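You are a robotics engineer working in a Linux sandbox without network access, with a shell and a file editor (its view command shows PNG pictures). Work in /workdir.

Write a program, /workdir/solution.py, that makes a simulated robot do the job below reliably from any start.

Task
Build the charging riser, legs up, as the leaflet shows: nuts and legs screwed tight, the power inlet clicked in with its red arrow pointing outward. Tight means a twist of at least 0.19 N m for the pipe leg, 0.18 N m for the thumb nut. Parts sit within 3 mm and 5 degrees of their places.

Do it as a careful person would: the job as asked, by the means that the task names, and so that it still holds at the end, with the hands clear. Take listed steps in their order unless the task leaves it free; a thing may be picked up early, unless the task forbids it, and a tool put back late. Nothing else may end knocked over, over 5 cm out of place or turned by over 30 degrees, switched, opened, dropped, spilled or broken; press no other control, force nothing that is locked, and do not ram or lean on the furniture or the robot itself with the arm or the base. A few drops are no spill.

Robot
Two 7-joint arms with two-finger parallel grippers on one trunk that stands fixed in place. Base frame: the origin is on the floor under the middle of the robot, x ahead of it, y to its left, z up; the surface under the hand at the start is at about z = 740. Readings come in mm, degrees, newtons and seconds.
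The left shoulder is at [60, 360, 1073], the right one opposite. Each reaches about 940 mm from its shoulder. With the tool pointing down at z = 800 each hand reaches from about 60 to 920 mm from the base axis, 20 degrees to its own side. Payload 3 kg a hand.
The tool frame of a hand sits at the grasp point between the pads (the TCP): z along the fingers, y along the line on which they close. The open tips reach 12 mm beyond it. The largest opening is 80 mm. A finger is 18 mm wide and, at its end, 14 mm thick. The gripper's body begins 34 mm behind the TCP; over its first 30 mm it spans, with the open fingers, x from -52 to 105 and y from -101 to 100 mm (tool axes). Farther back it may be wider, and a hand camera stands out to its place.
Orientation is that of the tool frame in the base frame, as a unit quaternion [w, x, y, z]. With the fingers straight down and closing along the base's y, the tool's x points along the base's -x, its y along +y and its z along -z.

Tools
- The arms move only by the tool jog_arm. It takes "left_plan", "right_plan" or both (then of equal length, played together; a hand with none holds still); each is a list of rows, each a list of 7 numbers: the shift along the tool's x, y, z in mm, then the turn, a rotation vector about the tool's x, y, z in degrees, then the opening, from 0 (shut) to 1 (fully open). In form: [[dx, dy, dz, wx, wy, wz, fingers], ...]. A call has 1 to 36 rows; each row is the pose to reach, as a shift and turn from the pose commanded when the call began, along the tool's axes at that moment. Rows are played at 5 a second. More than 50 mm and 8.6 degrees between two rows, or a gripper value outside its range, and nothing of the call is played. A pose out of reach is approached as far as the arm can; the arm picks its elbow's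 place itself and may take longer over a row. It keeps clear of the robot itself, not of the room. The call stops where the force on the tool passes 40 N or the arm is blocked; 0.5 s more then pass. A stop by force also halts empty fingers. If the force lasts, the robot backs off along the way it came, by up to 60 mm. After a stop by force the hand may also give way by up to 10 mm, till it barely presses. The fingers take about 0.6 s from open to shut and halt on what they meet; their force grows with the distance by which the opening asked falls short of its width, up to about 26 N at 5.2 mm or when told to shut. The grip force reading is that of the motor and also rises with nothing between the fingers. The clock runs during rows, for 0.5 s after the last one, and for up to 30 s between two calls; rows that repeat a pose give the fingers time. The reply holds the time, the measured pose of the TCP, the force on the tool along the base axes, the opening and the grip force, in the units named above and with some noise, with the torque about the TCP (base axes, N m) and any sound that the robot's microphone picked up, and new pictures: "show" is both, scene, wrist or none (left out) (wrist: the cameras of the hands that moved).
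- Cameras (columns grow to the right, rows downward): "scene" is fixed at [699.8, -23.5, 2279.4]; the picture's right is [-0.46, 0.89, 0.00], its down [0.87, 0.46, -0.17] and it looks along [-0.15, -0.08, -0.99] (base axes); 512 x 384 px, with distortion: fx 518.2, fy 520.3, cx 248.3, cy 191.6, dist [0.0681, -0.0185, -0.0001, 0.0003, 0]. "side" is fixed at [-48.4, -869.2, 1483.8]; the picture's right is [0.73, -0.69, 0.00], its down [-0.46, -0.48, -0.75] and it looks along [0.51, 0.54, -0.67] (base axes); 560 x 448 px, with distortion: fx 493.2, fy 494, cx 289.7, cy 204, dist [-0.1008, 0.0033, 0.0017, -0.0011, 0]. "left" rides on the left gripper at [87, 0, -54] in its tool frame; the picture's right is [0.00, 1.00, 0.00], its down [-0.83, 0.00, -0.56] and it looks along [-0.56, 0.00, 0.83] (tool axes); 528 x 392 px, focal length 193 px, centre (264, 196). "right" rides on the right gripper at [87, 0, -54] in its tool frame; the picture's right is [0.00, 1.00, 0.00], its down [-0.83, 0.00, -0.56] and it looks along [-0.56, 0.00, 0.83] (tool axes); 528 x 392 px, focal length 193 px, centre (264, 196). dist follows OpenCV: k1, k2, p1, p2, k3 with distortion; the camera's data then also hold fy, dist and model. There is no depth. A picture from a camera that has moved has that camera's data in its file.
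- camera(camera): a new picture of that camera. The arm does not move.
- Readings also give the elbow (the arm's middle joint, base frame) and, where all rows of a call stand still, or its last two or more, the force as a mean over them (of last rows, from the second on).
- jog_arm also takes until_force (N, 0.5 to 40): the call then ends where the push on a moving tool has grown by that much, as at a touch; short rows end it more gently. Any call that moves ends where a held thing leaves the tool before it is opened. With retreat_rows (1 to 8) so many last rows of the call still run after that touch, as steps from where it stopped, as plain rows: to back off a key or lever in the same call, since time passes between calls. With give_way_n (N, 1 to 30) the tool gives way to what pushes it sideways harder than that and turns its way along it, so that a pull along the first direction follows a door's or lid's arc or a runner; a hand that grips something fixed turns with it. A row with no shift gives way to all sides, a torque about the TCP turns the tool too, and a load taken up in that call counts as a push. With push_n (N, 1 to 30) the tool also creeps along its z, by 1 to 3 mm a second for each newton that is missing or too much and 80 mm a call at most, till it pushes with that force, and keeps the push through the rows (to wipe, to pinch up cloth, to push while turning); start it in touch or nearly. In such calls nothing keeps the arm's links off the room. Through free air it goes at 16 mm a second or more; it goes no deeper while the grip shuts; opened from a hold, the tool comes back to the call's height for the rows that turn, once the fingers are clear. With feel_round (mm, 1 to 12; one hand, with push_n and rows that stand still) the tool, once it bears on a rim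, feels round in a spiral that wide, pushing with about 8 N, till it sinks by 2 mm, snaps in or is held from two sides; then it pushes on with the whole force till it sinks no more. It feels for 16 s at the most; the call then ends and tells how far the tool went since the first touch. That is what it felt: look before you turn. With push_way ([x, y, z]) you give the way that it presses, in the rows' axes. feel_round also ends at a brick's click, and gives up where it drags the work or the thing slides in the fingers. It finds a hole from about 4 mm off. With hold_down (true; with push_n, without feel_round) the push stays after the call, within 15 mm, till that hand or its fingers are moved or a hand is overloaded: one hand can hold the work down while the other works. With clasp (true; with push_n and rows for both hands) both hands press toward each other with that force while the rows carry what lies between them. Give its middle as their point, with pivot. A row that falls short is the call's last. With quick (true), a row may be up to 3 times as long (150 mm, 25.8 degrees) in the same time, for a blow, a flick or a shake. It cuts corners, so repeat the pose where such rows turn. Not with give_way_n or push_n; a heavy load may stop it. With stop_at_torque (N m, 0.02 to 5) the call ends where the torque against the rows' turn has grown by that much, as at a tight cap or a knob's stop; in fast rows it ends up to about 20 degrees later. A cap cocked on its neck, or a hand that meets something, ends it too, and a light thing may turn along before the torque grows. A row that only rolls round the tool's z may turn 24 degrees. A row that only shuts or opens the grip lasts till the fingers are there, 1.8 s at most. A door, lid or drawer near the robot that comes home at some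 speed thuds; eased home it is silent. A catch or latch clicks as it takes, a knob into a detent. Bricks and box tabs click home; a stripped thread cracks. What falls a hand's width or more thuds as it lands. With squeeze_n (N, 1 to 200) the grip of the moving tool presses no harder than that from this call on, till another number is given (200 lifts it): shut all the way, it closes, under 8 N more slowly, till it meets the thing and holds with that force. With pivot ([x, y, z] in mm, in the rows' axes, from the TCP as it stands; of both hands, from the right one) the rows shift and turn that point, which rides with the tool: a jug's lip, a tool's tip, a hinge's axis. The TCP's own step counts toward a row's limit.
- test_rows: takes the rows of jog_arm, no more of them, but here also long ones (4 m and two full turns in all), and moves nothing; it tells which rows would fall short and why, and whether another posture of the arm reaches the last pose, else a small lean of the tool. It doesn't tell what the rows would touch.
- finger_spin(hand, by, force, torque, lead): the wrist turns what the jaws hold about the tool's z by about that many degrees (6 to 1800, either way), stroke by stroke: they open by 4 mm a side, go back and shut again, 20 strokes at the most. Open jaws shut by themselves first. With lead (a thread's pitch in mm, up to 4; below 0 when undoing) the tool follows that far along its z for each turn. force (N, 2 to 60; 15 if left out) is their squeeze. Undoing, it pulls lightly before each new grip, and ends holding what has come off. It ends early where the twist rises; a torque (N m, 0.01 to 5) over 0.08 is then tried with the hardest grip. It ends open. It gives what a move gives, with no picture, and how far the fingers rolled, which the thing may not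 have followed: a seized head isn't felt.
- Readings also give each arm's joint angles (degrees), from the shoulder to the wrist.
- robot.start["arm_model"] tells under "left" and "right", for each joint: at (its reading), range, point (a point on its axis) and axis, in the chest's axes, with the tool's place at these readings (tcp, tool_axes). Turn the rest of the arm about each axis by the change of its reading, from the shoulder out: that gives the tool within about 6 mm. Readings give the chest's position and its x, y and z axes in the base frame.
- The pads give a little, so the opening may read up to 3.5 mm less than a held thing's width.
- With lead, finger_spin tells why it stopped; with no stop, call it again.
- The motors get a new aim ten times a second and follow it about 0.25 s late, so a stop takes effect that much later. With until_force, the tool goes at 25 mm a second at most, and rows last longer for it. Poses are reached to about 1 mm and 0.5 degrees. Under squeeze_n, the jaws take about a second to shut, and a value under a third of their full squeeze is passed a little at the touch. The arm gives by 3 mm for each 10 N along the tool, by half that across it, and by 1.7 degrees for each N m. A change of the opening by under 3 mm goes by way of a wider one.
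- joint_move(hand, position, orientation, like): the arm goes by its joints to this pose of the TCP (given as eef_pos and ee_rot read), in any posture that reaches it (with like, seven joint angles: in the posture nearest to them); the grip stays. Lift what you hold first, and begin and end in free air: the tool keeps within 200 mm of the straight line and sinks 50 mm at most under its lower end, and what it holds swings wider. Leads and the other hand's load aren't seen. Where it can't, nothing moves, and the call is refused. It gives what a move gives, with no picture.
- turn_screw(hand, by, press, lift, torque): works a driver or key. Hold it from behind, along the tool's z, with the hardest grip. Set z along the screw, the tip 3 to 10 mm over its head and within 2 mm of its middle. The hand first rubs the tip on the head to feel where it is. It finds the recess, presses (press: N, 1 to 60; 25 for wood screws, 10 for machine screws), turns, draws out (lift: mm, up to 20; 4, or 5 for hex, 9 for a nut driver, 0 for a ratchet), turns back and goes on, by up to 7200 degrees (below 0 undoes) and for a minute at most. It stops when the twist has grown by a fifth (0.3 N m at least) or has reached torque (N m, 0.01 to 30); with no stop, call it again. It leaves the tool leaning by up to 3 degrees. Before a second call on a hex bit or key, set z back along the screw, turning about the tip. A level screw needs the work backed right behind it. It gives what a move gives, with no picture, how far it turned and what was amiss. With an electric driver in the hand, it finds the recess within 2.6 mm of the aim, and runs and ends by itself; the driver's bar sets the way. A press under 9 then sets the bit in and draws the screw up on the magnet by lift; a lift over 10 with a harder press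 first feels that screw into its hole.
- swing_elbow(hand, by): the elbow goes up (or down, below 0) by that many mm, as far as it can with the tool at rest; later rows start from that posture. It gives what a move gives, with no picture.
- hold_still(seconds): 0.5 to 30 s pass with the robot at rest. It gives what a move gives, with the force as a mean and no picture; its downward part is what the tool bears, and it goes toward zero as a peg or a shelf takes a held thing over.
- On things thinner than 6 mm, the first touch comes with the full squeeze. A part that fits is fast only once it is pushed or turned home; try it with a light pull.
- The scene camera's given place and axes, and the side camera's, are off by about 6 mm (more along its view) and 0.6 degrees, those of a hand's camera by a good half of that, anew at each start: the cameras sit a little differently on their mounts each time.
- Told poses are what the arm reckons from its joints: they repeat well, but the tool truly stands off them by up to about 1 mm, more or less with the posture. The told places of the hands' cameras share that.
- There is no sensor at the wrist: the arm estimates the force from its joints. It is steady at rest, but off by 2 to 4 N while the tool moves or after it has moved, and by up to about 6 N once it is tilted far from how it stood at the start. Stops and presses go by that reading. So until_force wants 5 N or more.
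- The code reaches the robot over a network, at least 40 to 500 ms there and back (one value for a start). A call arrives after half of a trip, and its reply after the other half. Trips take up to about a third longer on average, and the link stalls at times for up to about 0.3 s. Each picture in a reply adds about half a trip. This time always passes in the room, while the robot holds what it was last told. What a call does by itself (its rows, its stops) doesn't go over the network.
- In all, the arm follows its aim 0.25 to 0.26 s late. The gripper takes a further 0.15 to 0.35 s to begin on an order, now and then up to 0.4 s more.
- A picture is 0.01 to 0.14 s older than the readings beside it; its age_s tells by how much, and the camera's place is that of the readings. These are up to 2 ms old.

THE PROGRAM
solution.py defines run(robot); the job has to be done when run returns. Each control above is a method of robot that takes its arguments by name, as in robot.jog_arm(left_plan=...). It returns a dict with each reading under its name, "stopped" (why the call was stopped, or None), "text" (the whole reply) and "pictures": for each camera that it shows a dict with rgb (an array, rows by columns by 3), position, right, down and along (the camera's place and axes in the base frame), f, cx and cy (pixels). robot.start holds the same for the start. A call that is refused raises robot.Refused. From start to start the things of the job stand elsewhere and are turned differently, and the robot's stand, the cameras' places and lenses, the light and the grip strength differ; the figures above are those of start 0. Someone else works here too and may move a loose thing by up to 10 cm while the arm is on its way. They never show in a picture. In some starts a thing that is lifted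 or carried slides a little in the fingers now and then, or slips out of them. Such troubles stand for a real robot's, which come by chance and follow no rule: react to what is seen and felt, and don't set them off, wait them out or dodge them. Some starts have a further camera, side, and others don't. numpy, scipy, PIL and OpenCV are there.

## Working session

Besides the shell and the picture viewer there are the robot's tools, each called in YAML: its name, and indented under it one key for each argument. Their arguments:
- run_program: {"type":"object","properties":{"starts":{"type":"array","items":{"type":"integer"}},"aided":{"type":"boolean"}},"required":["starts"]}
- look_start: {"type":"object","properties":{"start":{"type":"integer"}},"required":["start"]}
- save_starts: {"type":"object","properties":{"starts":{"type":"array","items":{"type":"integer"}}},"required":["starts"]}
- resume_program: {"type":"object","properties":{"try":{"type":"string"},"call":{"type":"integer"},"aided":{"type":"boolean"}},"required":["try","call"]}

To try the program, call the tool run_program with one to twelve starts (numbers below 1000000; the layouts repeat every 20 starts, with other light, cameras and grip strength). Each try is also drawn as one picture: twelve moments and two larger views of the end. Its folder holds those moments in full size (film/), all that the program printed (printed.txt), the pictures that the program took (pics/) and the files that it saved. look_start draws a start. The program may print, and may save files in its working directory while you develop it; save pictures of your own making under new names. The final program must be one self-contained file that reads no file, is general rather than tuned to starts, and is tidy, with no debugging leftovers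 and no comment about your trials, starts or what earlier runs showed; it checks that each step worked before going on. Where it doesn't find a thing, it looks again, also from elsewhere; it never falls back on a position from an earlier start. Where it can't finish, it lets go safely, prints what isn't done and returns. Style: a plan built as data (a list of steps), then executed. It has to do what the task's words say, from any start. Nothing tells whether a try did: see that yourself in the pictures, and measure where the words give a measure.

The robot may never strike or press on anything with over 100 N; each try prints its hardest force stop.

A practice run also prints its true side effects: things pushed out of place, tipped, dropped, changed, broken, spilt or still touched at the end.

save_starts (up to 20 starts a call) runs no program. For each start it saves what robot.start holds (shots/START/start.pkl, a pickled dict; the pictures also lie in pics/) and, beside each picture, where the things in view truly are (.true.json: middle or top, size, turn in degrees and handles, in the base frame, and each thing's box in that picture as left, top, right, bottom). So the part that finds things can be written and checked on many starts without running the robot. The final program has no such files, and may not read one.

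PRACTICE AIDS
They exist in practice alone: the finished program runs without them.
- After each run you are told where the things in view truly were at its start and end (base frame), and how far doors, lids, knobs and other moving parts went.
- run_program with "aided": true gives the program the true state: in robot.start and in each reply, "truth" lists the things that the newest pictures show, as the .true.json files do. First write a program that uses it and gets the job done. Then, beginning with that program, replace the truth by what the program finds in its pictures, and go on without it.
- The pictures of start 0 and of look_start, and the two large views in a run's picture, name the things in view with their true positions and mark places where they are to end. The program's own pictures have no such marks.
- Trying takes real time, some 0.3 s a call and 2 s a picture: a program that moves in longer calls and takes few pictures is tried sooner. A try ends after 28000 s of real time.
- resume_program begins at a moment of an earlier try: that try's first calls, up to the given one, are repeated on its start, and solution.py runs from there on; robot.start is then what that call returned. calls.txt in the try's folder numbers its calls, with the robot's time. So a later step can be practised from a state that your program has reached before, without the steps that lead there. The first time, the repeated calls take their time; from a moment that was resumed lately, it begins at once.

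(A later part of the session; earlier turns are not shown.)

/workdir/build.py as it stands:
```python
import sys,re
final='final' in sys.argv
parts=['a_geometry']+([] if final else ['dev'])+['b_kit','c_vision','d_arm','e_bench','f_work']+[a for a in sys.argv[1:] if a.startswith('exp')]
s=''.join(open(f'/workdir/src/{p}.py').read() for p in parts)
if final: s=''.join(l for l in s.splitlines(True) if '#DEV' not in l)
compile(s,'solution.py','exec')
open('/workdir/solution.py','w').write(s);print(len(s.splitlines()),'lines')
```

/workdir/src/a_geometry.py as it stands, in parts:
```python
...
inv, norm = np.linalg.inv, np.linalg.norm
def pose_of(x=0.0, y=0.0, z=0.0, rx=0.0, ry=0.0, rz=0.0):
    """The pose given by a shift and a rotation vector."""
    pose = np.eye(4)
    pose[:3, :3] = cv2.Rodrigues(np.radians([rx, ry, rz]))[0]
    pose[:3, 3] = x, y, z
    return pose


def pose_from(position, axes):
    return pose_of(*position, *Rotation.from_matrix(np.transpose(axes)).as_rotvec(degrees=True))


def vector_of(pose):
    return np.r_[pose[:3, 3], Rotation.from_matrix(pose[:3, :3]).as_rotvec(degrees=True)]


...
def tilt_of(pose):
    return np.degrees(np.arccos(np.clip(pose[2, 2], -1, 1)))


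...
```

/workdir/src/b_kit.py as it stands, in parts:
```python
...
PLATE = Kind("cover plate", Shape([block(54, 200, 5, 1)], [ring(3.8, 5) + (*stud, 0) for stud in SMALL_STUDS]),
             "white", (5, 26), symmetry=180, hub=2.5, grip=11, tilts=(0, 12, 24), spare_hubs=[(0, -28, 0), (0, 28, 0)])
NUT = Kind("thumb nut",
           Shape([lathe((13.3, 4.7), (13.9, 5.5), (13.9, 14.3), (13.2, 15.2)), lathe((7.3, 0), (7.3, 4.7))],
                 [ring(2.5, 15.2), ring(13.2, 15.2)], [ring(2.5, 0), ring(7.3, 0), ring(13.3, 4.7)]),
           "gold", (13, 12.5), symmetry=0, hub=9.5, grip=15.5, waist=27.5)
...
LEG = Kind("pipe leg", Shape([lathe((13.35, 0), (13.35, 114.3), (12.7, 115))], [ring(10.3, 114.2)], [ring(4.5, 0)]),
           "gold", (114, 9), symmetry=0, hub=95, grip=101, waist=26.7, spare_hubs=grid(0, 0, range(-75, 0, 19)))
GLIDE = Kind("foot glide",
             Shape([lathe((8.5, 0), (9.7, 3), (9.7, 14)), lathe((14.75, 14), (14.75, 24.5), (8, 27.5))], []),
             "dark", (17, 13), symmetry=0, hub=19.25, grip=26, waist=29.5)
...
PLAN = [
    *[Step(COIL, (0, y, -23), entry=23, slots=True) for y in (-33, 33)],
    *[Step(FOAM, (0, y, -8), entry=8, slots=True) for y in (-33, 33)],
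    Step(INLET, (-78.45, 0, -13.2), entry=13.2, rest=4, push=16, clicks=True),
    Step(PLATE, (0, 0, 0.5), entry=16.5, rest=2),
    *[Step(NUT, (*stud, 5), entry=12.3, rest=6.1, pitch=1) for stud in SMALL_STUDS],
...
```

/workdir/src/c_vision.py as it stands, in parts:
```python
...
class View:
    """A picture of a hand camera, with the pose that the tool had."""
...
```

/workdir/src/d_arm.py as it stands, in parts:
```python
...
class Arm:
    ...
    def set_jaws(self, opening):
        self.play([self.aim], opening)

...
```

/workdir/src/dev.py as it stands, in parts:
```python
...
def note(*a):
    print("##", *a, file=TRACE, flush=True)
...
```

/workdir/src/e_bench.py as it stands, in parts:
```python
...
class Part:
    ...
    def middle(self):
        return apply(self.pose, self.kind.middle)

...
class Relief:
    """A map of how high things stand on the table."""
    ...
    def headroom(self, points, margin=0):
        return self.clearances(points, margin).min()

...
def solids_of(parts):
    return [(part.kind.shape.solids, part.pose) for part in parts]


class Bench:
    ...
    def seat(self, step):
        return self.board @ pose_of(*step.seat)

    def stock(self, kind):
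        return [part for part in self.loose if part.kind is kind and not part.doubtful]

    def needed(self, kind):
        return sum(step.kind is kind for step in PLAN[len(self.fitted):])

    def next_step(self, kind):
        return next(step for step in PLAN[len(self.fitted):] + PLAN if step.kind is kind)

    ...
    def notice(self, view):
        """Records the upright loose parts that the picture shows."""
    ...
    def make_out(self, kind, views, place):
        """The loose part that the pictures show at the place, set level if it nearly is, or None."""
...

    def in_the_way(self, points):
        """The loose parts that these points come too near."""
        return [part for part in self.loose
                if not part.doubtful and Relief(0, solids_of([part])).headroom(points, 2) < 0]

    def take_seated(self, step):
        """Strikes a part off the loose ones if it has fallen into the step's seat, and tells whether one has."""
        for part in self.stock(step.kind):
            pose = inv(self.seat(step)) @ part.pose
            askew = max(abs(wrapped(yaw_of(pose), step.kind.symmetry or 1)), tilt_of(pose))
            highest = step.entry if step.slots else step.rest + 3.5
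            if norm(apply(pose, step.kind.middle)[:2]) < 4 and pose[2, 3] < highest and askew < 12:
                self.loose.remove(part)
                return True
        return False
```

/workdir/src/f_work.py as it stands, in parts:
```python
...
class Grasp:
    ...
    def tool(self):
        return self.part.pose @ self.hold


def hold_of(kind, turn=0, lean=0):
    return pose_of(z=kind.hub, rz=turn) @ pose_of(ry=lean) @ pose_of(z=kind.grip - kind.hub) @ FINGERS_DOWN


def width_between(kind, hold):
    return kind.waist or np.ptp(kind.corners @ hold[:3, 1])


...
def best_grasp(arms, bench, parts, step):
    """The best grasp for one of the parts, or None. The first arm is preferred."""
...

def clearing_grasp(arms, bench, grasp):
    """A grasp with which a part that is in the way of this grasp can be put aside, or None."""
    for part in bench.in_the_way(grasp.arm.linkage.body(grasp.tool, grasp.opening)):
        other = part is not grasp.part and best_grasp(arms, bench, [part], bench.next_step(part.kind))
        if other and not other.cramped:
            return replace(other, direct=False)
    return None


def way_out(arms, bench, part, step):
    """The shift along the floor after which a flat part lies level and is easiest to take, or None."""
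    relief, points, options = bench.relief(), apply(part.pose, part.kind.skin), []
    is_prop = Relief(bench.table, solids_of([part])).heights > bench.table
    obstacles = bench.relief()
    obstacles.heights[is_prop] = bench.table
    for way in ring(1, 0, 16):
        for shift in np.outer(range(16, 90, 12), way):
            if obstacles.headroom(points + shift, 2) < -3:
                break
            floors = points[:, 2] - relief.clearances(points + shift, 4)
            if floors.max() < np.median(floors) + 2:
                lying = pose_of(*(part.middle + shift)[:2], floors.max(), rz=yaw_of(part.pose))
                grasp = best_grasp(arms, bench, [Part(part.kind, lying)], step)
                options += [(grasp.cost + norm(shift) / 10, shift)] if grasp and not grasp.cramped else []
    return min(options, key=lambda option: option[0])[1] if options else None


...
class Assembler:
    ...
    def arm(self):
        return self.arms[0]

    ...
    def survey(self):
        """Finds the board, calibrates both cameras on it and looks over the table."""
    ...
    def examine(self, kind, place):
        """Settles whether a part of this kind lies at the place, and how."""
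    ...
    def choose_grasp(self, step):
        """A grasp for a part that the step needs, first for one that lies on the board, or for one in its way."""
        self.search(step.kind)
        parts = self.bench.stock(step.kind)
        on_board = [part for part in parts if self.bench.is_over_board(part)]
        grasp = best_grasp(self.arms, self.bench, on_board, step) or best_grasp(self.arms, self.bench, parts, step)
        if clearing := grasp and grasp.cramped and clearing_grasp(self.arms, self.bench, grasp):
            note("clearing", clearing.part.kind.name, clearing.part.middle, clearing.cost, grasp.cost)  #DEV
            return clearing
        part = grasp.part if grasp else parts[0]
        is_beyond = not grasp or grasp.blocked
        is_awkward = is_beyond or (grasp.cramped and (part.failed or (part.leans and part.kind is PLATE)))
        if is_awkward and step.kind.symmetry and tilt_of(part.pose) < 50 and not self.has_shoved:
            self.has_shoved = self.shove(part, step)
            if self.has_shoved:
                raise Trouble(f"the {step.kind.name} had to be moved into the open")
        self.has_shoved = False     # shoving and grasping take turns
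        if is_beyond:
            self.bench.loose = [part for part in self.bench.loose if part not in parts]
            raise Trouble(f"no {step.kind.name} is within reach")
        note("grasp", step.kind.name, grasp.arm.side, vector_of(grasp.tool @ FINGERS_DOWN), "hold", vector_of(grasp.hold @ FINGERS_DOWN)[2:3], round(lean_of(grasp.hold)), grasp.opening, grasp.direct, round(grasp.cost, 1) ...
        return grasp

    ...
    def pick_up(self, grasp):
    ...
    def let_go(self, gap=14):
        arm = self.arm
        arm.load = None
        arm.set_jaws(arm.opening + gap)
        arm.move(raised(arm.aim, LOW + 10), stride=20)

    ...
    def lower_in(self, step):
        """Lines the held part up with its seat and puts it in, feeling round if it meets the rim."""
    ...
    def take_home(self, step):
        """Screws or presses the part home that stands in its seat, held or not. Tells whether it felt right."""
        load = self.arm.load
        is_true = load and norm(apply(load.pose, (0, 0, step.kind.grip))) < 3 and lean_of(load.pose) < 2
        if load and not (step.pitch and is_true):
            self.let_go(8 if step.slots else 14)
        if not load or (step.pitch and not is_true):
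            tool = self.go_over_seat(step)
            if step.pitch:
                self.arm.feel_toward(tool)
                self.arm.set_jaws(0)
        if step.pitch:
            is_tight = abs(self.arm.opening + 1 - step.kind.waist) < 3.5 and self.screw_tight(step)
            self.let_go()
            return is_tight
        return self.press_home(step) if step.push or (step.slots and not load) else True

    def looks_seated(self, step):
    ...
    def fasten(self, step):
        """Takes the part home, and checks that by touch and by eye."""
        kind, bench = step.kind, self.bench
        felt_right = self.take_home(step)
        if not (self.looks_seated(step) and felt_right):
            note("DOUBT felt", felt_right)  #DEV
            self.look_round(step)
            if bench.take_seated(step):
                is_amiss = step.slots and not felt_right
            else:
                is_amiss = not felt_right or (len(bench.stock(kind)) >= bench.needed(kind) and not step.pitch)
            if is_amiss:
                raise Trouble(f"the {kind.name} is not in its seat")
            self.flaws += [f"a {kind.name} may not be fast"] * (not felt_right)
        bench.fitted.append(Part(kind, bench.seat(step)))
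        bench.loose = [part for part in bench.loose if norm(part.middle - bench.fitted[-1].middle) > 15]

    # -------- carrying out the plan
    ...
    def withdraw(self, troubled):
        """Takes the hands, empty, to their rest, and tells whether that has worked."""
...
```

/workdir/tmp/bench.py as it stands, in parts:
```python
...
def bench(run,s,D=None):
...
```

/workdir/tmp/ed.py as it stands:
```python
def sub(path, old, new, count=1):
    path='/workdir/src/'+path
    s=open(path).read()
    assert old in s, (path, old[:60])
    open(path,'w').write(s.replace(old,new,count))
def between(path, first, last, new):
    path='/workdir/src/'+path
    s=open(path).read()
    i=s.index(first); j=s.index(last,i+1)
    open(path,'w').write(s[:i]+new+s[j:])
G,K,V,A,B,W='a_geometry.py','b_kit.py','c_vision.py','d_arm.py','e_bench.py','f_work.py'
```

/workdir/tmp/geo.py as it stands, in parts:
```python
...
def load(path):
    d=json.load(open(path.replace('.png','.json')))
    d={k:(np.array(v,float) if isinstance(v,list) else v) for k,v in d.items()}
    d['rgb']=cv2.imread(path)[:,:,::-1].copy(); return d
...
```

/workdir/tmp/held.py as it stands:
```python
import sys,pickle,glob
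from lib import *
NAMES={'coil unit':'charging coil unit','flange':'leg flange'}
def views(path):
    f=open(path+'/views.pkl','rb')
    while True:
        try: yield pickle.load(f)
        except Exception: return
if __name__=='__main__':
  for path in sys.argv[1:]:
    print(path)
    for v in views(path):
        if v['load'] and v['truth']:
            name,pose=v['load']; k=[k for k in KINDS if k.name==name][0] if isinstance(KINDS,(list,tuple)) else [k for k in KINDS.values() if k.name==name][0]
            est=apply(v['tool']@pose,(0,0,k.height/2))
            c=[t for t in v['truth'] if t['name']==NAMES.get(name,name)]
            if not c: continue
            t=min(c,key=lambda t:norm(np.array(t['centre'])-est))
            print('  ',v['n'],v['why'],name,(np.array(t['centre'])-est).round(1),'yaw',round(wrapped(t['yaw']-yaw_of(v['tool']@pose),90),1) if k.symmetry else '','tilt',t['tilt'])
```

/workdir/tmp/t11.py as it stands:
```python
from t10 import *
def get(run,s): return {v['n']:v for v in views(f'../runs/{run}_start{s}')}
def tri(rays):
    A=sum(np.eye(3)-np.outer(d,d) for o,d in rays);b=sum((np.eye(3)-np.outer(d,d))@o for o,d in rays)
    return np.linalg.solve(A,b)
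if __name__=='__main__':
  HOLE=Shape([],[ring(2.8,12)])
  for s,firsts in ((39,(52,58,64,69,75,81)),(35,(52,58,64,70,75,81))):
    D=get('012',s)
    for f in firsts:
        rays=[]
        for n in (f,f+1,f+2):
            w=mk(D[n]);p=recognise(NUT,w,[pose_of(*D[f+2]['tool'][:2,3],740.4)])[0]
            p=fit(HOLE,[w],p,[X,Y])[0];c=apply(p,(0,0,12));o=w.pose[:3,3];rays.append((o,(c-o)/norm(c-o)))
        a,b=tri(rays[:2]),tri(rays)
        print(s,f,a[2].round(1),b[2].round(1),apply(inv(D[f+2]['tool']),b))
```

View /workdir/tmp/o.png

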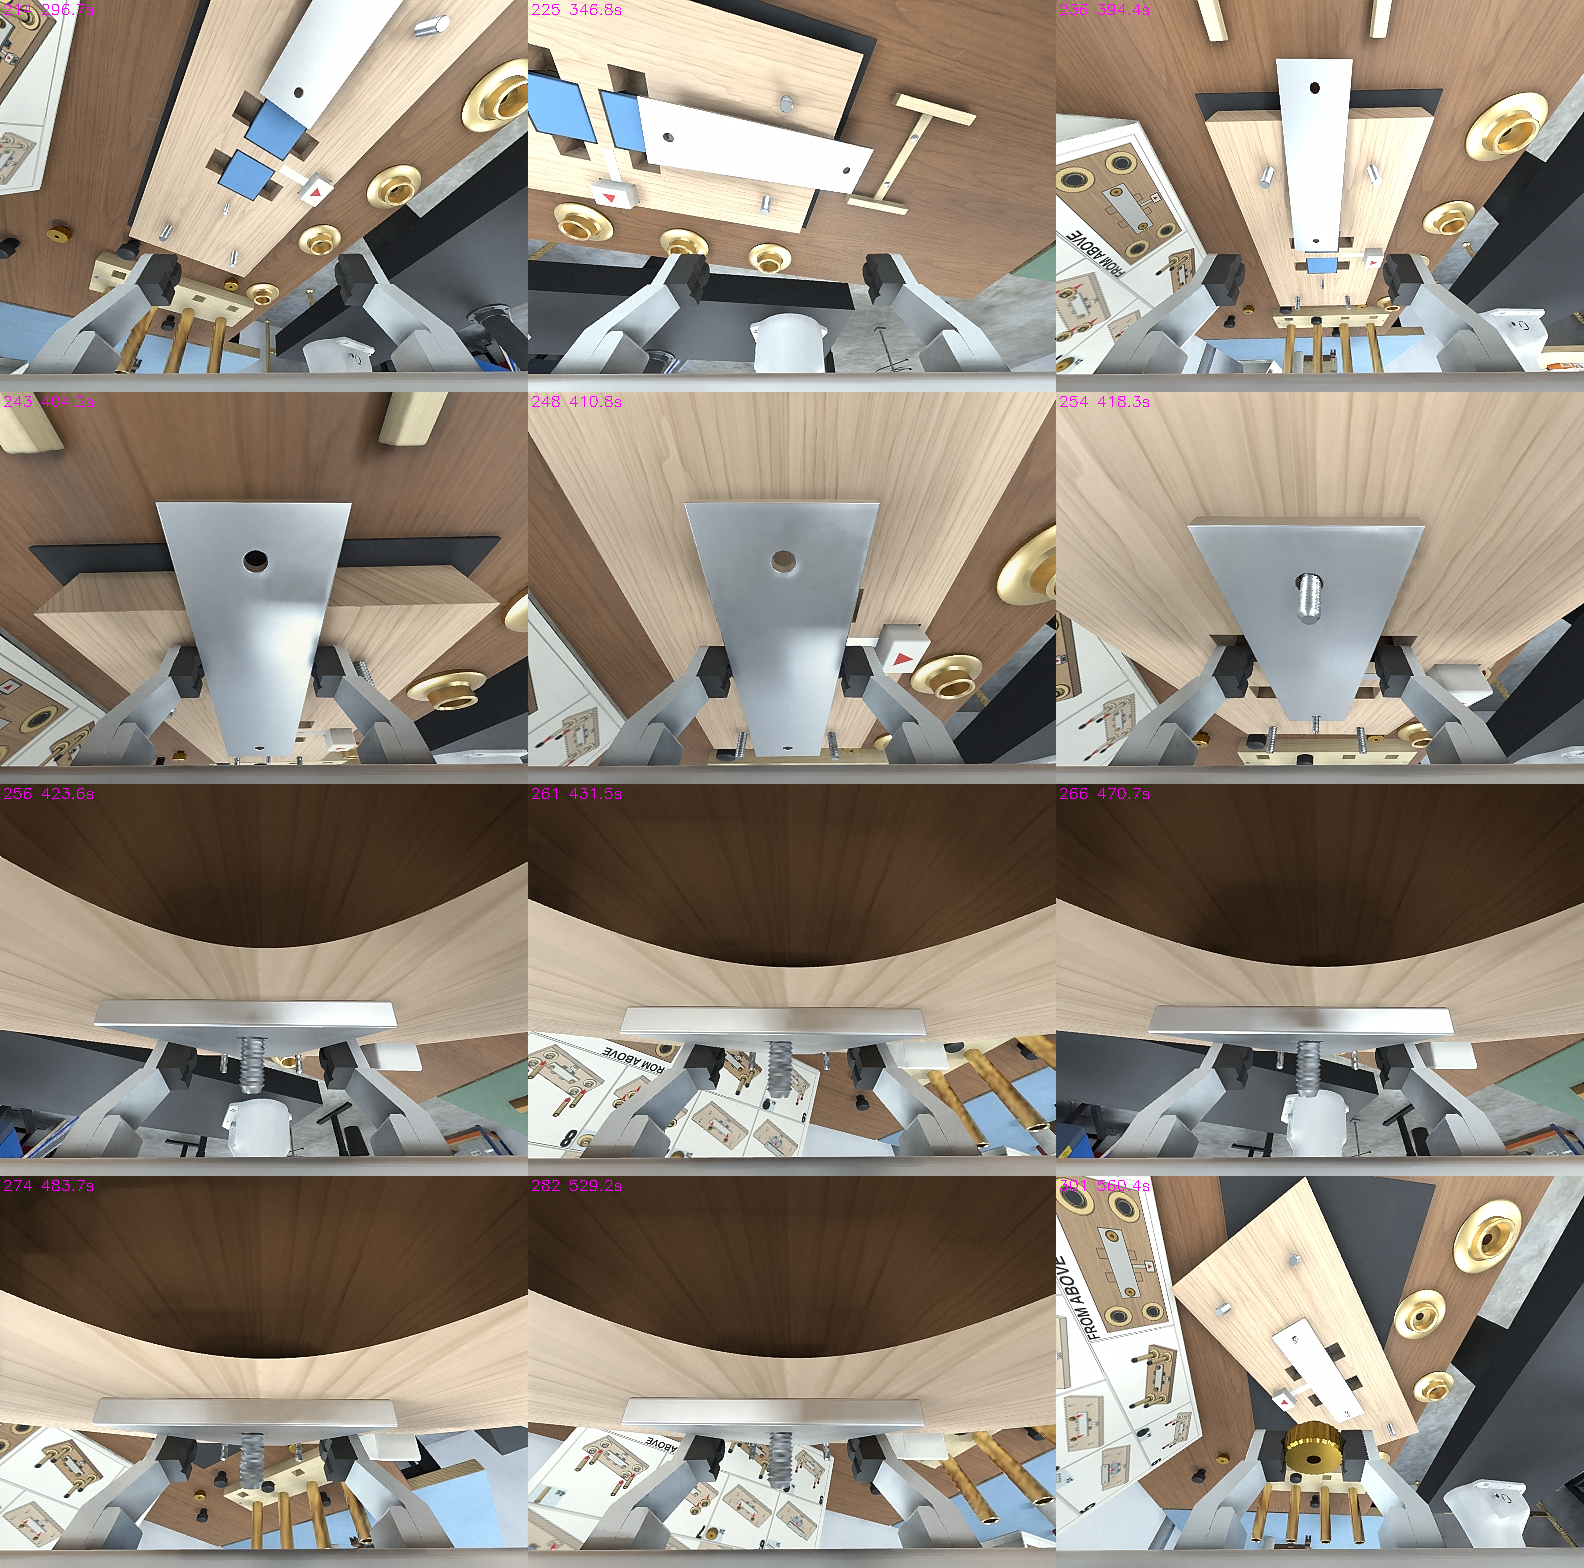

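```bash
cd /workdir && python tmp/fp.py 031 107 1380 1760
```

```text
729 l call 672 (+22) 1381.7 [382.   0. 932.] yaw 29 lean 0
733 r call 676 (+4) 1394.0 [644. 123. 877.] yaw 90 lean 0
737 r call 680 (+4) 1398.6 [645. 121. 812.] yaw 90 lean 0
741 r call 684 (+4) 1404.1 [645. 122. 767.] yaw 90 lean 0
744 r call 687 (+3) 1409.4 [ 631. -227.  934.] yaw 70 lean 0
756 r call 699 (+12) 1430.4 [ 631. -228.  952.] yaw 70 lean 0
759 r call 702 (+3) 1435.7 [583. 210. 896.] yaw 59 lean 0
763 r call 705 (+3) 1438.8 [577. 198. 831.] yaw 60 lean 0
767 r call 709 (+4) 1446.9 [576. 197. 847.] yaw -133 lean 0
770 r call 712 (+3) 1452.0 [577. 198. 847.] yaw 137 lean 0
772 r call 714 (+2) 1455.4 [577. 198. 847.] yaw 47 lean 0
774 r call 716 (+2) 1458.8 [578. 197. 846.] yaw -43 lean 0
779 l call 721 (+5) 1481.2 [831. 211. 877.] yaw -45 lean 6
782 l call 724 (+3) 1484.2 [830. 210. 811.] yaw -45 lean 6
786 l call 728 (+4) 1489.8 [830. 209. 767.] yaw -45 lean 6
790 l call 732 (+4) 1495.5 [603. 134. 785.] yaw -75 lean 6
800 r call 741 (+9) 1515.0 [605. 132. 876.] yaw 105 lean 0
803 r call 744 (+3) 1518.3 [605. 131. 811.] yaw 135 lean 0
807 r call 748 (+4) 1523.8 [605. 131. 766.] yaw 135 lean 0
810 r call 751 (+3) 1529.5 [ 541. -279.  933.] yaw 95 lean 0
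822 r call 763 (+12) 1550.4 [ 540. -279.  952.] yaw 95 lean 0
826 l call 767 (+4) 1561.0 [578. 203. 884.] yaw -120 lean 0
829 l call 770 (+3) 1564.0 [578. 203. 819.] yaw -120 lean 0
833 l call 774 (+4) 1569.8 [578. 203. 774.] yaw -120 lean 0
836 l call 777 (+3) 1574.3 [472.  51. 935.] yaw -141 lean 0
849 l call 789 (+12) 1595.8 [471.  51. 951.] yaw -140 lean 1
853 l call 793 (+4) 1605.8 [550. 173. 847.] yaw 159 lean 0
855 l call 795 (+2) 1609.2 [550. 173. 847.] yaw -111 lean 0
857 l call 797 (+2) 1612.7 [551. 173. 847.] yaw -21 lean 0
860 l call 800 (+3) 1617.3 [551. 173. 847.] yaw 69 lean 0
864 l call 804 (+4) 1633.8 [471.  51. 950.] yaw 143 lean 0
867 l call 807 (+3) 1638.4 [534. 366. 831.] yaw -180 lean 0
870 l call 810 (+3) 1643.5 [535. 365. 878.] yaw -90 lean 0
874 l call 814 (+4) 1649.7 [536. 366. 832.] yaw 0 lean 0
878 l call 818 (+4) 1656.1 [534. 366. 878.] yaw 91 lean 0
882 l call 822 (+4) 1675.8 [534. 365. 950.] yaw -179 lean 0
887 l call 826 (+4) 1680.6 [533. 364. 831.] yaw -179 lean 0
891 l call 830 (+4) 1687.0 [534. 364. 879.] yaw -90 lean 0
895 l call 834 (+4) 1693.2 [534. 365. 831.] yaw 0 lean 0
899 l call 838 (+4) 1699.7 [534. 365. 879.] yaw 90 lean 0
903 l call 842 (+4) 1719.5 [533. 365. 950.] yaw -180 lean 0
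907 l call 846 (+4) 1724.0 [533. 364. 831.] yaw -180 lean 0
911 l call 850 (+4) 1730.5 [534. 364. 879.] yaw -90 lean 0
915 l call 854 (+4) 1736.6 [535. 365. 831.] yaw 0 lean 0
919 l call 858 (+4) 1743.1 [534. 365. 879.] yaw 91 lean 0
240 240
```

```bash
cd /workdir && python build.py && cd tmp && cat t10.py | head -20; cat > fin.py <<'EOF'
from bench import *
import json,glob
from PIL import Image
def load_final(run,s):
    class R: start=pickle.load(open(f'../shots/{s%20}/start.pkl','rb'))
    A=Assembler(R);arms={a.side:a for a in A.arms};nom={k:a.camera.mount.copy() for k,a in arms.items()}
    fs={int(f.split('/')[-1].split('_')[0]):f for f in glob.glob(f'../runs/{run}_start{s}/pics/*.json')};fs.pop(0)
    def V(n,opening=80):
        j=json.load(open(fs[n]));j['rgb']=np.array(Image.open(fs[n][:-4]+'png').convert('RGB'));side=fs[n].split('_')[-1][:-5]
        return View(j,arms[side].camera,pose_from(j['position'],[j[a] for a in ('right','down','along')])@inv(nom[side]),opening)
    N=sorted(fs);it=iter(N)
    for a in A.arms: a.look=lambda: V(next(it))
    A.travel=lambda *a,**k: None
    A.survey()
    return A,V,N
if __name__=='__main__':
    A,V,N=load_final('031',107);b=A.bench
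    print(vector_of(b.board),vector_of(b.rack),vector_of(b.leaflet))
    for p in b.loose: print(p.kind.name,p.middle.round(),round(p.score,2))
    for ns,pl in (((853,855,857,860),(550,173,774.5)),((867,870,874,878),(534,365,758.))):
        p=b.make_out(GLIDE,[V(n) for n in ns],np.array(pl));print(p and (p.middle,tilt_of(p.pose),p.score))
EOF
python fin.py;python fp.py 031 107 0 0 849,853,864,867,870,874
```

```text
1823 lines
from held import *
def mk(v):
    cam=newcam();cam.mount=v['mount'];cam.table_colour=v['colour']
    return mkview(v['picture'],cam,v['opening'],v['tool'])
if __name__=='__main__':
  ims=[]
  for s,ns in ((39,(21,31,36,41,46)),(20,(21,26,45)),(22,(41,46)),(27,(21,41))):
    for v in views(f'../runs/009_start{s}'):
        if v['n'] in ns and v['load']:
            w=mk(v);k=KINDS[v['load'][0]]
            ims.append(crop(w,k.shape,v['tool']@v['load'][1],440,f"{s} {v['n']}"))
  cv2.imwrite('o.png',np.vstack([np.hstack(ims[i:i+4]) for i in (0,4,8)]))
[ 526.95 -132.28  770.14    0.      0.     -5.98] [541.58 236.   760.14   0.     0.    -6.04] [ 730.47 -147.56  740.14    0.      0.    -12.98]
pipe leg [505. 270. 818.] 0.81
flange [ 331. -161.  750.] 0.8
flange [364. -29. 750.] 0.72
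flange [377. 162. 750.] 0.69
flange [ 318. -297.  750.] 0.78
thumb nut [454. 149. 748.] 0.7
thumb nut [751. 138. 748.] 0.71
foot glide [645. 120. 754.] 0.92
foot glide [576. 200. 774.] 0.87
pipe leg [583. 262. 818.] 0.82
pipe leg [660. 254. 818.] 0.83
foot glide [830. 207. 754.] 0.89
foot glide [533. 364. 754.] 0.91
pipe leg [427. 279. 818.] 0.85
cover plate [ 510. -436.  755.] 0.79
coil unit [ 354. -413.  748.] 0.92
foam pad [ 491. -603.  745.] 0.94
power inlet [ 567. -566.  754.] 0.77
foam pad [ 726. -488.  745.] 0.92
coil unit [ 359. -647.  748.] 0.86
None
(array([533.91, 364.39, 753.89]), np.float64(0.0), np.float64(0.9038777336207303))
240 240
```

View /workdir/tmp/o.png

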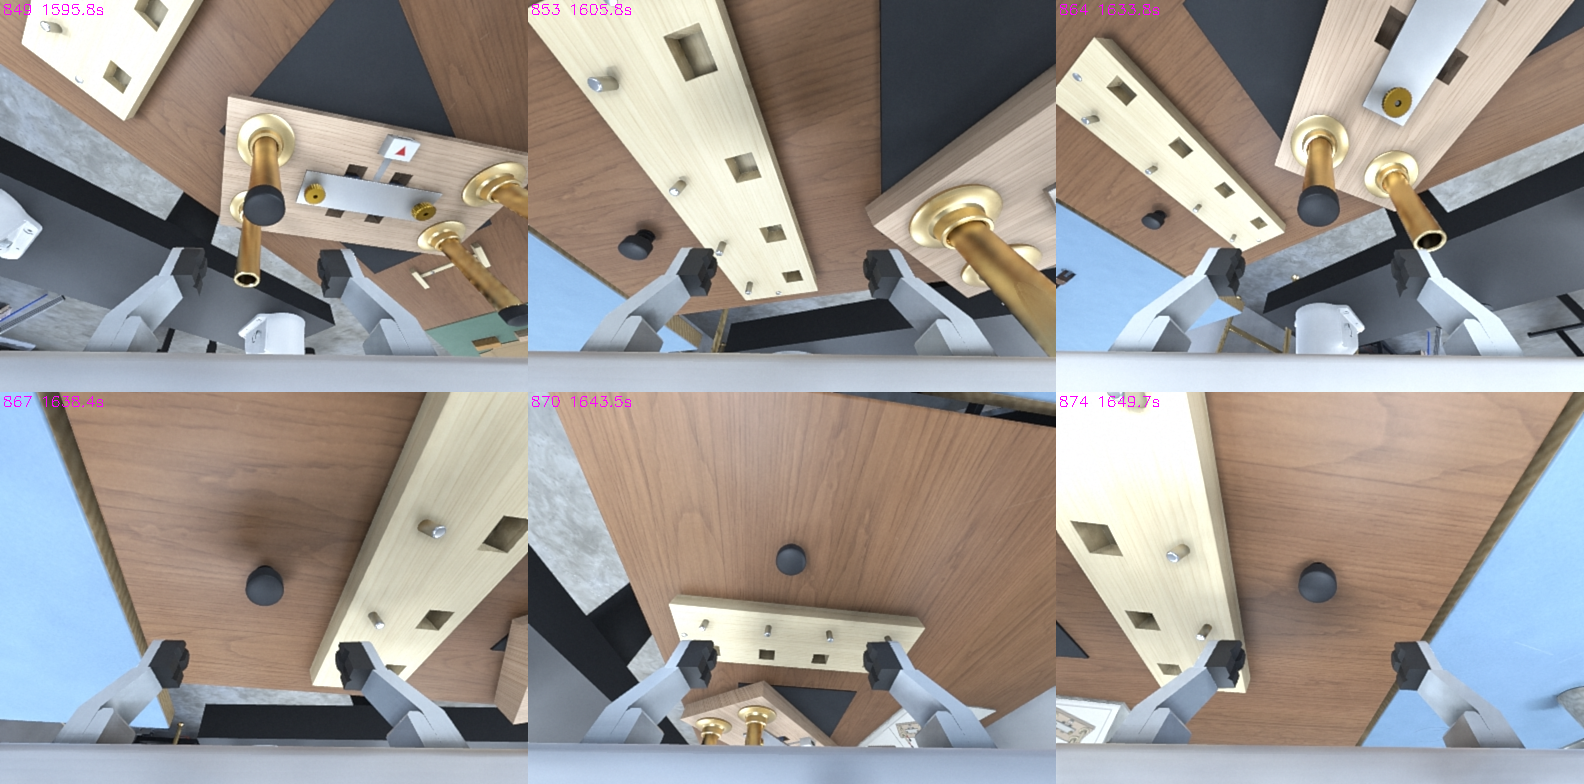

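```bash
cd /workdir/tmp && cat > t49.py <<'EOF'
from fin import *
A,V,N=load_final('031',107);b=A.bench;known=list(b.loose)
for n in N[18:]:
    v=V(n)
    if v.tool[2,3]>855 and v.tool[1,3]>-100 and n<760:
        b.loose=[];b.notice(v)
        for p in b.loose:
            if norm((p.middle-(534,364,0))[:2])<85 and p.kind is not GLIDE: print(n,v.tool[:3,3].round(),p.kind.name,p.middle.round(),round(p.score,2),flush=True)
EOF
time python t49.py; cd ..; grep -h "force" runs/020_*/trace.txt runs/023_*/trace.txt runs/028_*/trace.txt | grep -v "^ \|until_force" | cut -c1-220 | head -20
```

```text
733 [643. 122. 877.] coil unit [551. 295. 748.] 0.45
200 378.6 r jog n=1 627.5 19.4 784.3 y84.2 t0.0 F -2 0 0 tw0.05 o61.9 j 21 47 14 94 -16 41 -41 stopped in row 1 (right hand): the force on the tool passed its limit at 40 N (the readings are from after the stop); 
525 850.1 l jog n=9 until=8 593.6 22.8 882.0 y-70.9 t0.3 F -3 0 0 tw-0.16 o25.7 j 16 29 17 109 -12 43 -31 stopped in row 9 (left hand): the force on the tool passed its limit at 40 N (the readings are from after the stop
511 890.9 l jog n=9 until=8 596.5 171.4 882.2 y-57.2 t0.3 F 0 0 -1 tw-0.09 o26.8 j 20 19 -1 123 0 38 -38 stopped in row 9 (left hand): the force on the tool passed its limit at 40 N (the readings are from after the stop)
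484 876.0 l jog n=6 stop_=0.55 537.9 135.2 877.5 y47.2 t0.5 F 0 1 0 tw-0.12 o26.3 j 26 14 -1 132 1 34 72 stopped in row 2 (left hand): the force on the tool passed its limit at 40 N (the readings are from after the stop)
221 357.4 r jog n=1 577.1 -32.3 783.5 y83.8 t0.0 F -2 0 1 tw0.07 o61.4 j 13 39 19 111 -22 33 -37 stopped in row 1 (right hand): the force on the tool passed its limit at 40 N (the readings are from after the stop); 
475 834.5 l jog n=6 stop_=0.55 592.2 121.7 878.6 y60.1 t0.3 F 3 0 1 tw-0.01 o26.6 j 47 24 -24 120 15 40 74 stopped in row 3 (left hand): the force on the tool passed its limit at 40 N (the readings are from after the sto
303 544.5 l jog n=14 stop_=0.2849031611180338 583.3 48.4 792.4 y55.0 t0.3 F 3 -3 0 tw0.02 o27.4 j 40 36 -9 113 10 32 79 stopped in row 4 (left hand): the force on the tool passed its limit at 40 N (the readings are from 
real	0m46.606s
user	0m46.975s
sys	0m0.255s
```

```bash
cd /workdir/tmp && python fp.py 031 107 745 1380; sed -i 's/v.tool\[2,3\]>855 and v.tool\[1,3\]>-100 and n<760/v.tool[2,3]>840 and v.tool[1,3]>-50 and n<870/; s/<85 and p.kind is not GLIDE/<130 and p.kind in (GLIDE,LEG) and all(norm(p.middle-q.middle)>10 for q in known)/; s/v=V(n)$/v=V(n,46)/' t49.py && python t49.py
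```

```text
440 l call 393 (+37) 831.9 [467. -43. 846.] yaw -10 lean 0
445 r call 397 (+4) 846.1 [363. -28. 871.] yaw 114 lean 0
450 r call 402 (+5) 854.4 [305. -72. 832.] yaw -130 lean 0
452 r call 404 (+2) 857.9 [306. -71. 832.] yaw 140 lean 0
454 r call 406 (+2) 861.3 [306. -70. 832.] yaw 50 lean 0
456 r call 408 (+2) 864.8 [307. -72. 832.] yaw -40 lean 0
458 r call 410 (+2) 876.0 [307. -70. 871.] yaw 60 lean 0
461 r call 413 (+3) 879.1 [308. -71. 806.] yaw 60 lean 0
466 r call 417 (+4) 885.0 [307. -70. 762.] yaw 60 lean 0
469 r call 420 (+3) 889.9 [ 631. -230.  832.] yaw 20 lean 0
474 r call 425 (+5) 897.8 [ 632. -230.  848.] yaw 20 lean 0
476 r call 427 (+2) 902.2 [377. 161. 871.] yaw 89 lean 0
479 r call 430 (+3) 905.4 [378. 161. 807.] yaw 89 lean 0
483 r call 434 (+4) 911.4 [378. 162. 762.] yaw 89 lean 0
486 r call 437 (+3) 916.6 [ 542. -280.  833.] yaw 50 lean 0
491 r call 442 (+5) 924.6 [ 542. -280.  846.] yaw 50 lean 0
497 l call 447 (+5) 937.1 [ 331. -160.  869.] yaw -65 lean 0
502 l call 452 (+5) 947.4 [ 331. -159.  830.] yaw 118 lean 0
505 l call 455 (+3) 952.3 [ 331. -160.  830.] yaw -152 lean 0
507 l call 457 (+2) 955.7 [ 332. -160.  831.] yaw -62 lean 0
509 l call 459 (+2) 959.1 [ 333. -160.  831.] yaw 27 lean 0
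511 l call 461 (+2) 973.0 [ 370. -203.  831.] yaw 119 lean 0
513 l call 463 (+2) 976.4 [ 370. -205.  830.] yaw -151 lean 0
515 l call 465 (+2) 979.9 [ 371. -205.  831.] yaw -61 lean 0
517 l call 467 (+2) 983.4 [ 371. -204.  831.] yaw 29 lean 0
522 r call 471 (+4) 1000.9 [ 371. -204.  873.] yaw 75 lean 0
525 r call 474 (+3) 1004.0 [ 371. -204.  807.] yaw 75 lean 0
529 r call 478 (+4) 1010.1 [ 371. -204.  762.] yaw 75 lean 0
532 r call 481 (+3) 1014.5 [473.  50. 833.] yaw 94 lean 0
537 r call 486 (+5) 1022.7 [473.  51. 845.] yaw 95 lean 0
539 r call 488 (+2) 1027.1 [ 319. -295.  870.] yaw 24 lean 18
542 r call 491 (+3) 1030.8 [ 318. -293.  806.] yaw 60 lean 18
546 r call 495 (+4) 1036.3 [ 318. -294.  761.] yaw 60 lean 18
550 r call 499 (+4) 1041.8 [ 415. -557.  779.] yaw 10 lean 18
557 r call 505 (+6) 1050.0 [ 413. -557.  872.] yaw 10 lean 0
560 r call 508 (+3) 1053.1 [ 412. -557.  806.] yaw 10 lean 0
564 r call 512 (+4) 1058.8 [ 412. -557.  761.] yaw 10 lean 0
567 r call 515 (+3) 1064.5 [383.  -1. 833.] yaw 80 lean 0
572 r call 520 (+5) 1072.6 [382.  -1. 847.] yaw 80 lean 0
574 r call 522 (+2) 1077.3 [505. 270. 971.] yaw 99 lean 0
577 r call 525 (+3) 1081.0 [506. 269. 907.] yaw 134 lean 0
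581 r call 529 (+4) 1086.9 [506. 268. 862.] yaw 135 lean 0
584 r call 532 (+3) 1092.5 [ 632. -228.  914.] yaw 95 lean 0
607 r call 554 (+22) 1146.1 [ 630. -230.  932.] yaw -174 lean 0
609 r call 556 (+2) 1151.3 [426. 276. 971.] yaw 105 lean 0
612 r call 559 (+3) 1154.5 [427. 276. 906.] yaw 105 lean 0
616 r call 563 (+4) 1160.5 [427. 276. 861.] yaw 105 lean 0
619 r call 566 (+3) 1166.2 [ 541. -281.  913.] yaw 65 lean 0
655 r call 600 (+34) 1235.7 [ 541. -280.  932.] yaw -168 lean 0
660 l call 605 (+5) 1249.4 [583. 260. 971.] yaw -61 lean 0
663 l call 608 (+3) 1252.5 [583. 262. 907.] yaw -60 lean 0
667 l call 612 (+4) 1258.3 [583. 262. 861.] yaw -61 lean 0
670 l call 615 (+3) 1262.5 [473.  49. 912.] yaw -80 lean 0
693 l call 637 (+22) 1312.2 [474.  51. 931.] yaw 29 lean 0
695 l call 639 (+2) 1316.4 [661. 254. 971.] yaw -60 lean 0
698 l call 642 (+3) 1319.5 [661. 255. 906.] yaw -60 lean 0
702 l call 646 (+4) 1325.2 [660. 254. 861.] yaw -60 lean 0
706 l call 650 (+4) 1331.9 [383.  -3. 912.] yaw -80 lean 0
240 240
287 [454. 147. 867.] pipe leg [513. 356. 798.] 0.35
```

```bash
cd /workdir/tmp && cat > e3.py <<'EOF'
from ed import *
between(W,"def clearing_grasp(","def way_out(","")
between(W,"        if clearing := grasp and grasp.cramped","        part = grasp.part if grasp else parts[0]",'''        for other in self.bench.in_the_way(grasp.body, grasp.part) if grasp and grasp.cramped else []:
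            if other.doubtful:      # it may not be there at all
                self.examine(other.kind, other.middle)
                return self.choose_grasp(step)
            clearing = best_grasp(self.arms, self.bench, [other], self.bench.next_step(other.kind))
            if clearing and not clearing.cramped:
                note("clearing", clearing.part.kind.name, clearing.part.middle, clearing.cost, grasp.cost)  #DEV
                return replace(clearing, direct=False)
''')
sub(W,'''        return self.part.pose @ self.hold

''','''        return self.part.pose @ self.hold

    @property
    def body(self):
        return self.arm.linkage.body(self.tool, width_between(self.part.kind, self.hold), self.opening)

''')
between(B,"    def in_the_way(","    def take_seated(",'''    def in_the_way(self, points, wanted):
        """The loose parts, besides the wanted one, that these points come too near, the doubtful ones first."""
        return [part for part in sorted(self.loose, key=lambda part: not part.doubtful)
                if part is not wanted and Relief(0, solids_of([part])).headroom(points, 2) < 0]

    def count_as_fitted(self, step):
        self.fitted.append(Part(step.kind, self.seat(step)))
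        self.loose = [part for part in self.loose if norm(part.middle - self.fitted[-1].middle) > 15
                      and (self.needed(part.kind) or not part.doubtful)]

''')
sub(W,'''        bench.fitted.append(Part(kind, bench.seat(step)))
        bench.loose = [part for part in bench.loose if norm(part.middle - bench.fitted[-1].middle) > 15]
''','''        bench.count_as_fitted(step)
''')
sub(W,'''        arm = self.arm
        arm.load = None
        arm.set_jaws(arm.opening + gap)
''','''        arm, width = self.arm, self.arm.opening
        arm.load = None
        arm.set_jaws(min(80, width + gap))
        if arm.opening < arm.jaws - 1:      # fingers that are wedged in somewhere would lift that
            arm.set_jaws(width + 5)
''')
sub(W,"self.let_go(8 if step.slots else 14)","self.let_go(8 if step.slots else 6 if step.kind is PLATE else 14)")
EOF
python e3.py; cat > ../src/exp15.py <<'EOF'


def run(robot):
    A = Assembler(robot)
    A.survey()
    b = A.bench
    mode = int(round(b.board[1, 3] / 50 + 3)) % 3
    step = PLAN[5]
    g = A.choose_grasp(step)
    g.hold = pose_of(0, 30, 0) @ g.hold
    A.pick_up(g)
    A.lower_in(step)
    if mode != 0:
        A.let_go(14)
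        ok = A.looks_seated(step)
    else:
        ok = A.take_home(step) and A.looks_seated(step)
    print("mode", mode, "seated", ok, A.arm.force, A.arm.opening)
    b.fitted = [Part(s.kind, b.seat(s)) for s in PLAN[:6]]
    for p in b.stock(NUT):
        b.loose.append(Part(LEG, pose_of(20, 8) @ p.pose, 0.36, doubtful=True))
    g = A.choose_grasp(PLAN[6])
    print(g.part.kind.name, g.cost, g.cramped)
    A.withdraw(True)
EOF
cd .. && python build.py exp15 && python tmp/lint.py
```

```text
1853 lines
unused resumed
unused time
```

run_program:
  starts: [27,21,22]
  aided: true

```text
start 27: the program ran to its end; ended at 146 s after 76 calls; force stops 0; side effects: none; picture: runs/032_start27/film.png
truly, at the start (base frame, mm): leg flange middle [378.0, 161.0, 750.0], turned 0.0 degrees; foot glide middle [646.0, 121.0, 754.0], turned 157.0 degrees; leg flange middle [363.0, -28.0, 750.0], turned -102.0 degrees; foot glide middle [534.0, 364.0, 754.0], turned 139.0 degrees; leg flange middle [332.0, -161.0, 750.0], turned 25.0 degrees; foot glide middle [579.0, 203.0, 759.0], turned -98.0 degrees; leg flange middle [317.0, -296.0, 750.0], turned -164.0 degrees; foot glide middle [831.0, 207.0, 754.0], turned -157.0 degrees; charging coil unit middle [354.0, -412.0, 747.0], turned -117.0 degrees; foam pad middle [726.0, -486.0, 744.0], turned 18.0 degrees; charging coil unit middle [359.0, -646.0, 747.0], turned -110.0 degrees; foam pad middle [491.0, -601.0, 744.0], turned 152.0 degrees; cover plate middle [510.0, -435.0, 754.0], turned -6.0 degrees; pipe leg middle [429.0, 278.0, 817.0], turned -96.0 degrees; pipe leg middle [506.0, 270.0, 817.0], turned -96.0 degrees; pipe leg middle [584.0, 262.0, 817.0], turned -96.0 degrees
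truly, at the end (base frame, mm): leg flange middle [378.0, 161.0, 750.0], turned 0.0 degrees; foot glide middle [646.0, 121.0, 754.0], turned 157.0 degrees; leg flange middle [363.0, -28.0, 750.0], turned -102.0 degrees; foot glide middle [534.0, 364.0, 754.0], turned 139.0 degrees; leg flange middle [332.0, -161.0, 750.0], turned 25.0 degrees; foot glide middle [579.0, 203.0, 759.0], turned -98.0 degrees; leg flange middle [317.0, -296.0, 750.0], turned -164.0 degrees; foot glide middle [831.0, 207.0, 754.0], turned -157.0 degrees; charging coil unit middle [354.0, -412.0, 747.0], turned -117.0 degrees; foam pad middle [726.0, -486.0, 744.0], turned 18.0 degrees; charging coil unit middle [359.0, -646.0, 747.0], turned -110.0 degrees; foam pad middle [491.0, -601.0, 744.0], turned 152.0 degrees; cover plate middle [526.0, -131.0, 773.0], turned 84.0 degrees; pipe leg middle [429.0, 278.0, 817.0], turned -96.0 degrees; pipe leg middle [506.0, 270.0, 817.0], turned -96.0 degrees; pipe leg middle [584.0, 262.0, 817.0], turned -96.0 degrees
mode 0 seated True [-0.7  1.2 -1.6] 59.4
thumb nut 9.783089854716398 False

start 21: the program ran to its end; ended at 154 s after 80 calls; force stops 0; side effects: none; picture: runs/032_start21/film.png
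truly, at the start (base frame, mm): leg flange middle [391.0, 197.0, 750.0], turned 179.0 degrees; foot glide middle [718.0, 248.0, 754.0], turned -63.0 degrees; leg flange middle [369.0, -12.0, 750.0], turned -100.0 degrees; foot glide middle [502.0, 410.0, 754.0], turned 71.0 degrees; leg flange middle [341.0, -121.0, 750.0], turned 20.0 degrees; foot glide middle [365.0, 311.0, 754.0], turned 150.0 degrees; leg flange middle [342.0, -223.0, 750.0], turned -92.0 degrees; foot glide middle [433.0, 421.0, 754.0], turned -69.0 degrees; charging coil unit middle [424.0, -576.0, 747.0], turned -38.0 degrees; foam pad middle [714.0, -513.0, 744.0], turned 127.0 degrees; charging coil unit middle [339.0, -363.0, 747.0], turned 32.0 degrees; foam pad middle [534.0, -468.0, 744.0], turned -32.0 degrees; cover plate middle [510.0, -385.0, 754.0], turned -6.0 degrees; pipe leg middle [429.0, 328.0, 817.0], turned -96.0 degrees; pipe leg middle [506.0, 319.0, 817.0], turned -96.0 degrees; pipe leg middle [584.0, 311.0, 817.0], turned -96.0 degrees
truly, at the end (base frame, mm): leg flange middle [391.0, 197.0, 750.0], turned 179.0 degrees; foot glide middle [718.0, 248.0, 754.0], turned -63.0 degrees; leg flange middle [369.0, -12.0, 750.0], turned -100.0 degrees; foot glide middle [502.0, 410.0, 754.0], turned 71.0 degrees; leg flange middle [341.0, -121.0, 750.0], turned 20.0 degrees; foot glide middle [365.0, 311.0, 754.0], turned 150.0 degrees; leg flange middle [342.0, -223.0, 750.0], turned -92.0 degrees; foot glide middle [433.0, 421.0, 754.0], turned -69.0 degrees; charging coil unit middle [424.0, -576.0, 747.0], turned -38.0 degrees; foam pad middle [714.0, -513.0, 744.0], turned 127.0 degrees; charging coil unit middle [339.0, -363.0, 747.0], turned 32.0 degrees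; foam pad middle [534.0, -468.0, 744.0], turned -32.0 degrees; cover plate middle [526.0, -82.0, 773.0], turned 84.0 degrees; pipe leg middle [429.0, 328.0, 817.0], turned -96.0 degrees; pipe leg middle [506.0, 319.0, 817.0], turned -96.0 degrees; pipe leg middle [584.0, 311.0, 817.0], turned -96.0 degrees
mode 1 seated True [-0.6 -0.9 -1.2] 58.2
thumb nut 8.647036589967376 False

start 22: the program ran to its end; ended at 157 s after 79 calls; force stops 0; side effects: none; picture: runs/032_start22/film.png
truly, at the start (base frame, mm): leg flange middle [388.0, 227.0, 750.0], turned -100.0 degrees; foot glide middle [407.0, 305.0, 754.0], turned -30.0 degrees; leg flange middle [362.0, 108.0, 750.0], turned -95.0 degrees; foot glide middle [609.0, 498.0, 754.0], turned -24.0 degrees; leg flange middle [346.0, -60.0, 750.0], turned -105.0 degrees; foot glide middle [817.0, 395.0, 754.0], turned 36.0 degrees; leg flange middle [394.0, -391.0, 750.0], turned 173.0 degrees; foot glide middle [566.0, 283.0, 754.0], turned -151.0 degrees; charging coil unit middle [515.0, -525.0, 747.0], turned 0.0 degrees; foam pad middle [699.0, -362.0, 744.0], turned 74.0 degrees; charging coil unit middle [343.0, -255.0, 747.0], turned 1.0 degrees; foam pad middle [573.0, -404.0, 744.0], turned -135.0 degrees; cover plate middle [510.0, -285.0, 754.0], turned -6.0 degrees; pipe leg middle [429.0, 428.0, 817.0], turned -96.0 degrees; pipe leg middle [506.0, 419.0, 817.0], turned -96.0 degrees; pipe leg middle [584.0, 411.0, 817.0], turned -96.0 degrees
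truly, at the end (base frame, mm): leg flange middle [388.0, 227.0, 750.0], turned -100.0 degrees; foot glide middle [407.0, 305.0, 754.0], turned -30.0 degrees; leg flange middle [362.0, 108.0, 750.0], turned -95.0 degrees; foot glide middle [609.0, 498.0, 754.0], turned -24.0 degrees; leg flange middle [346.0, -60.0, 750.0], turned -105.0 degrees; foot glide middle [817.0, 395.0, 754.0], turned 36.0 degrees; leg flange middle [394.0, -391.0, 750.0], turned 173.0 degrees; foot glide middle [566.0, 283.0, 754.0], turned -151.0 degrees; charging coil unit middle [515.0, -525.0, 747.0], turned 0.0 degrees; foam pad middle [699.0, -362.0, 744.0], turned 74.0 degrees; charging coil unit middle [343.0, -255.0, 747.0], turned 1.0 degrees; foam pad middle [573.0, -404.0, 744.0], turned -135.0 degrees; cover plate middle [526.0, 18.0, 773.0], turned 84.0 degrees; pipe leg middle [429.0, 428.0, 817.0], turned -96.0 degrees; pipe leg middle [506.0, 419.0, 817.0], turned -96.0 degrees; pipe leg middle [584.0, 411.0, 817.0], turned -96.0 degrees
mode 0 seated True [-0.4  0.9  0.4] 59.3
thumb nut 5.582852497852196 False
```

```bash
cd /workdir; for s in 27 21 22; do awk '/touch gap/,0' runs/032_start$s/trace.txt | grep "^##\|n=1 \|force" | cut -c1-170; echo; done
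```

```text
## touch gap -0.4 rest 2 entry 16.5 [0. 0. 0.]
63 100.1 r jog n=1 522.5 -162.3 780.7 y84.0 t0.2 F 0 0 0 tw0.19 o59.4 j -7 29 26 134 -32 23 -38
## board [ 0.36 -0.14 -0.09  0.    0.    0.03] 0.7
## seated? [-0.35  1.05 -0.03] 0.86 colour 1.00 match 0.70
## examine pipe leg [474.4  158.02 798.35]
## identify t179 1.9 0.08; t90 1.5 0.07; t90 1.3 0.06; [455.03 148.97 774.56]
## examined pipe leg [454.84 148.76 774.35] tilt 180 score 0.08
## grasp thumb nut right [454.4  150.02 756.35   0.    -0.   128.99] hold [15.5] 0 45.5 True 9.8

## touch gap -0.2 rest 2 entry 16.5 [0. 0. 0.]
65 105.3 r jog n=1 523.6 -111.8 782.5 y83.5 t0.3 F -1 -2 2 tw0.04 o63.4 j -2 31 26 129 -32 26 -33
66 107.1 r jog n=1 523.4 -111.8 781.2 y83.5 t0.3 F 0 -1 0 tw0.08 o60.2 j -2 31 26 129 -32 25 -32
## board [-0.08  0.13  0.25  0.    0.    0.16] 0.71
## seated? [-0.12  0.64 -0.13] 0.83 colour 1.00 match 0.68
## examine pipe leg [782.34 172.83 798.03]
## identify t179 2.2 0.09; t22 1.3 0.05; t21 1.1 0.04; [762.97 164.39 769.99]
## examined pipe leg [762.84 164.31 771.05] tilt 180 score 0.09
## grasp thumb nut left [762.34 164.83 756.03  -0.    -0.   -66.2 ] hold [15.5] 0 45.5 True 8.6

## touch gap -0.9 rest 2 entry 16.5 [-0.  0.  0.]
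64 106.8 r jog n=1 523.1 -11.7 781.4 y83.8 t0.1 F -1 0 1 tw0.01 o59.3 j 14 36 22 118 -26 30 -30
## board [ 0.03  0.23 -0.09  0.    0.   -0.09] 0.7
## seated? [ 0.04  0.42 -0.08] 0.8 colour 1.00 match 0.68
## examine pipe leg [750.66 280.05 797.82]
## identify t177 1.6 0.07; t20 0.8 0.03; t22 0.8 0.03; [731.16 272.43 773.1 ]
## examined pipe leg [731.16 272.43 773.1 ] tilt 177 score 0.07
## grasp thumb nut left [730.66 272.05 755.82  -0.    -0.   -51.06] hold [15.5] 0 45.5 True 5.6
```

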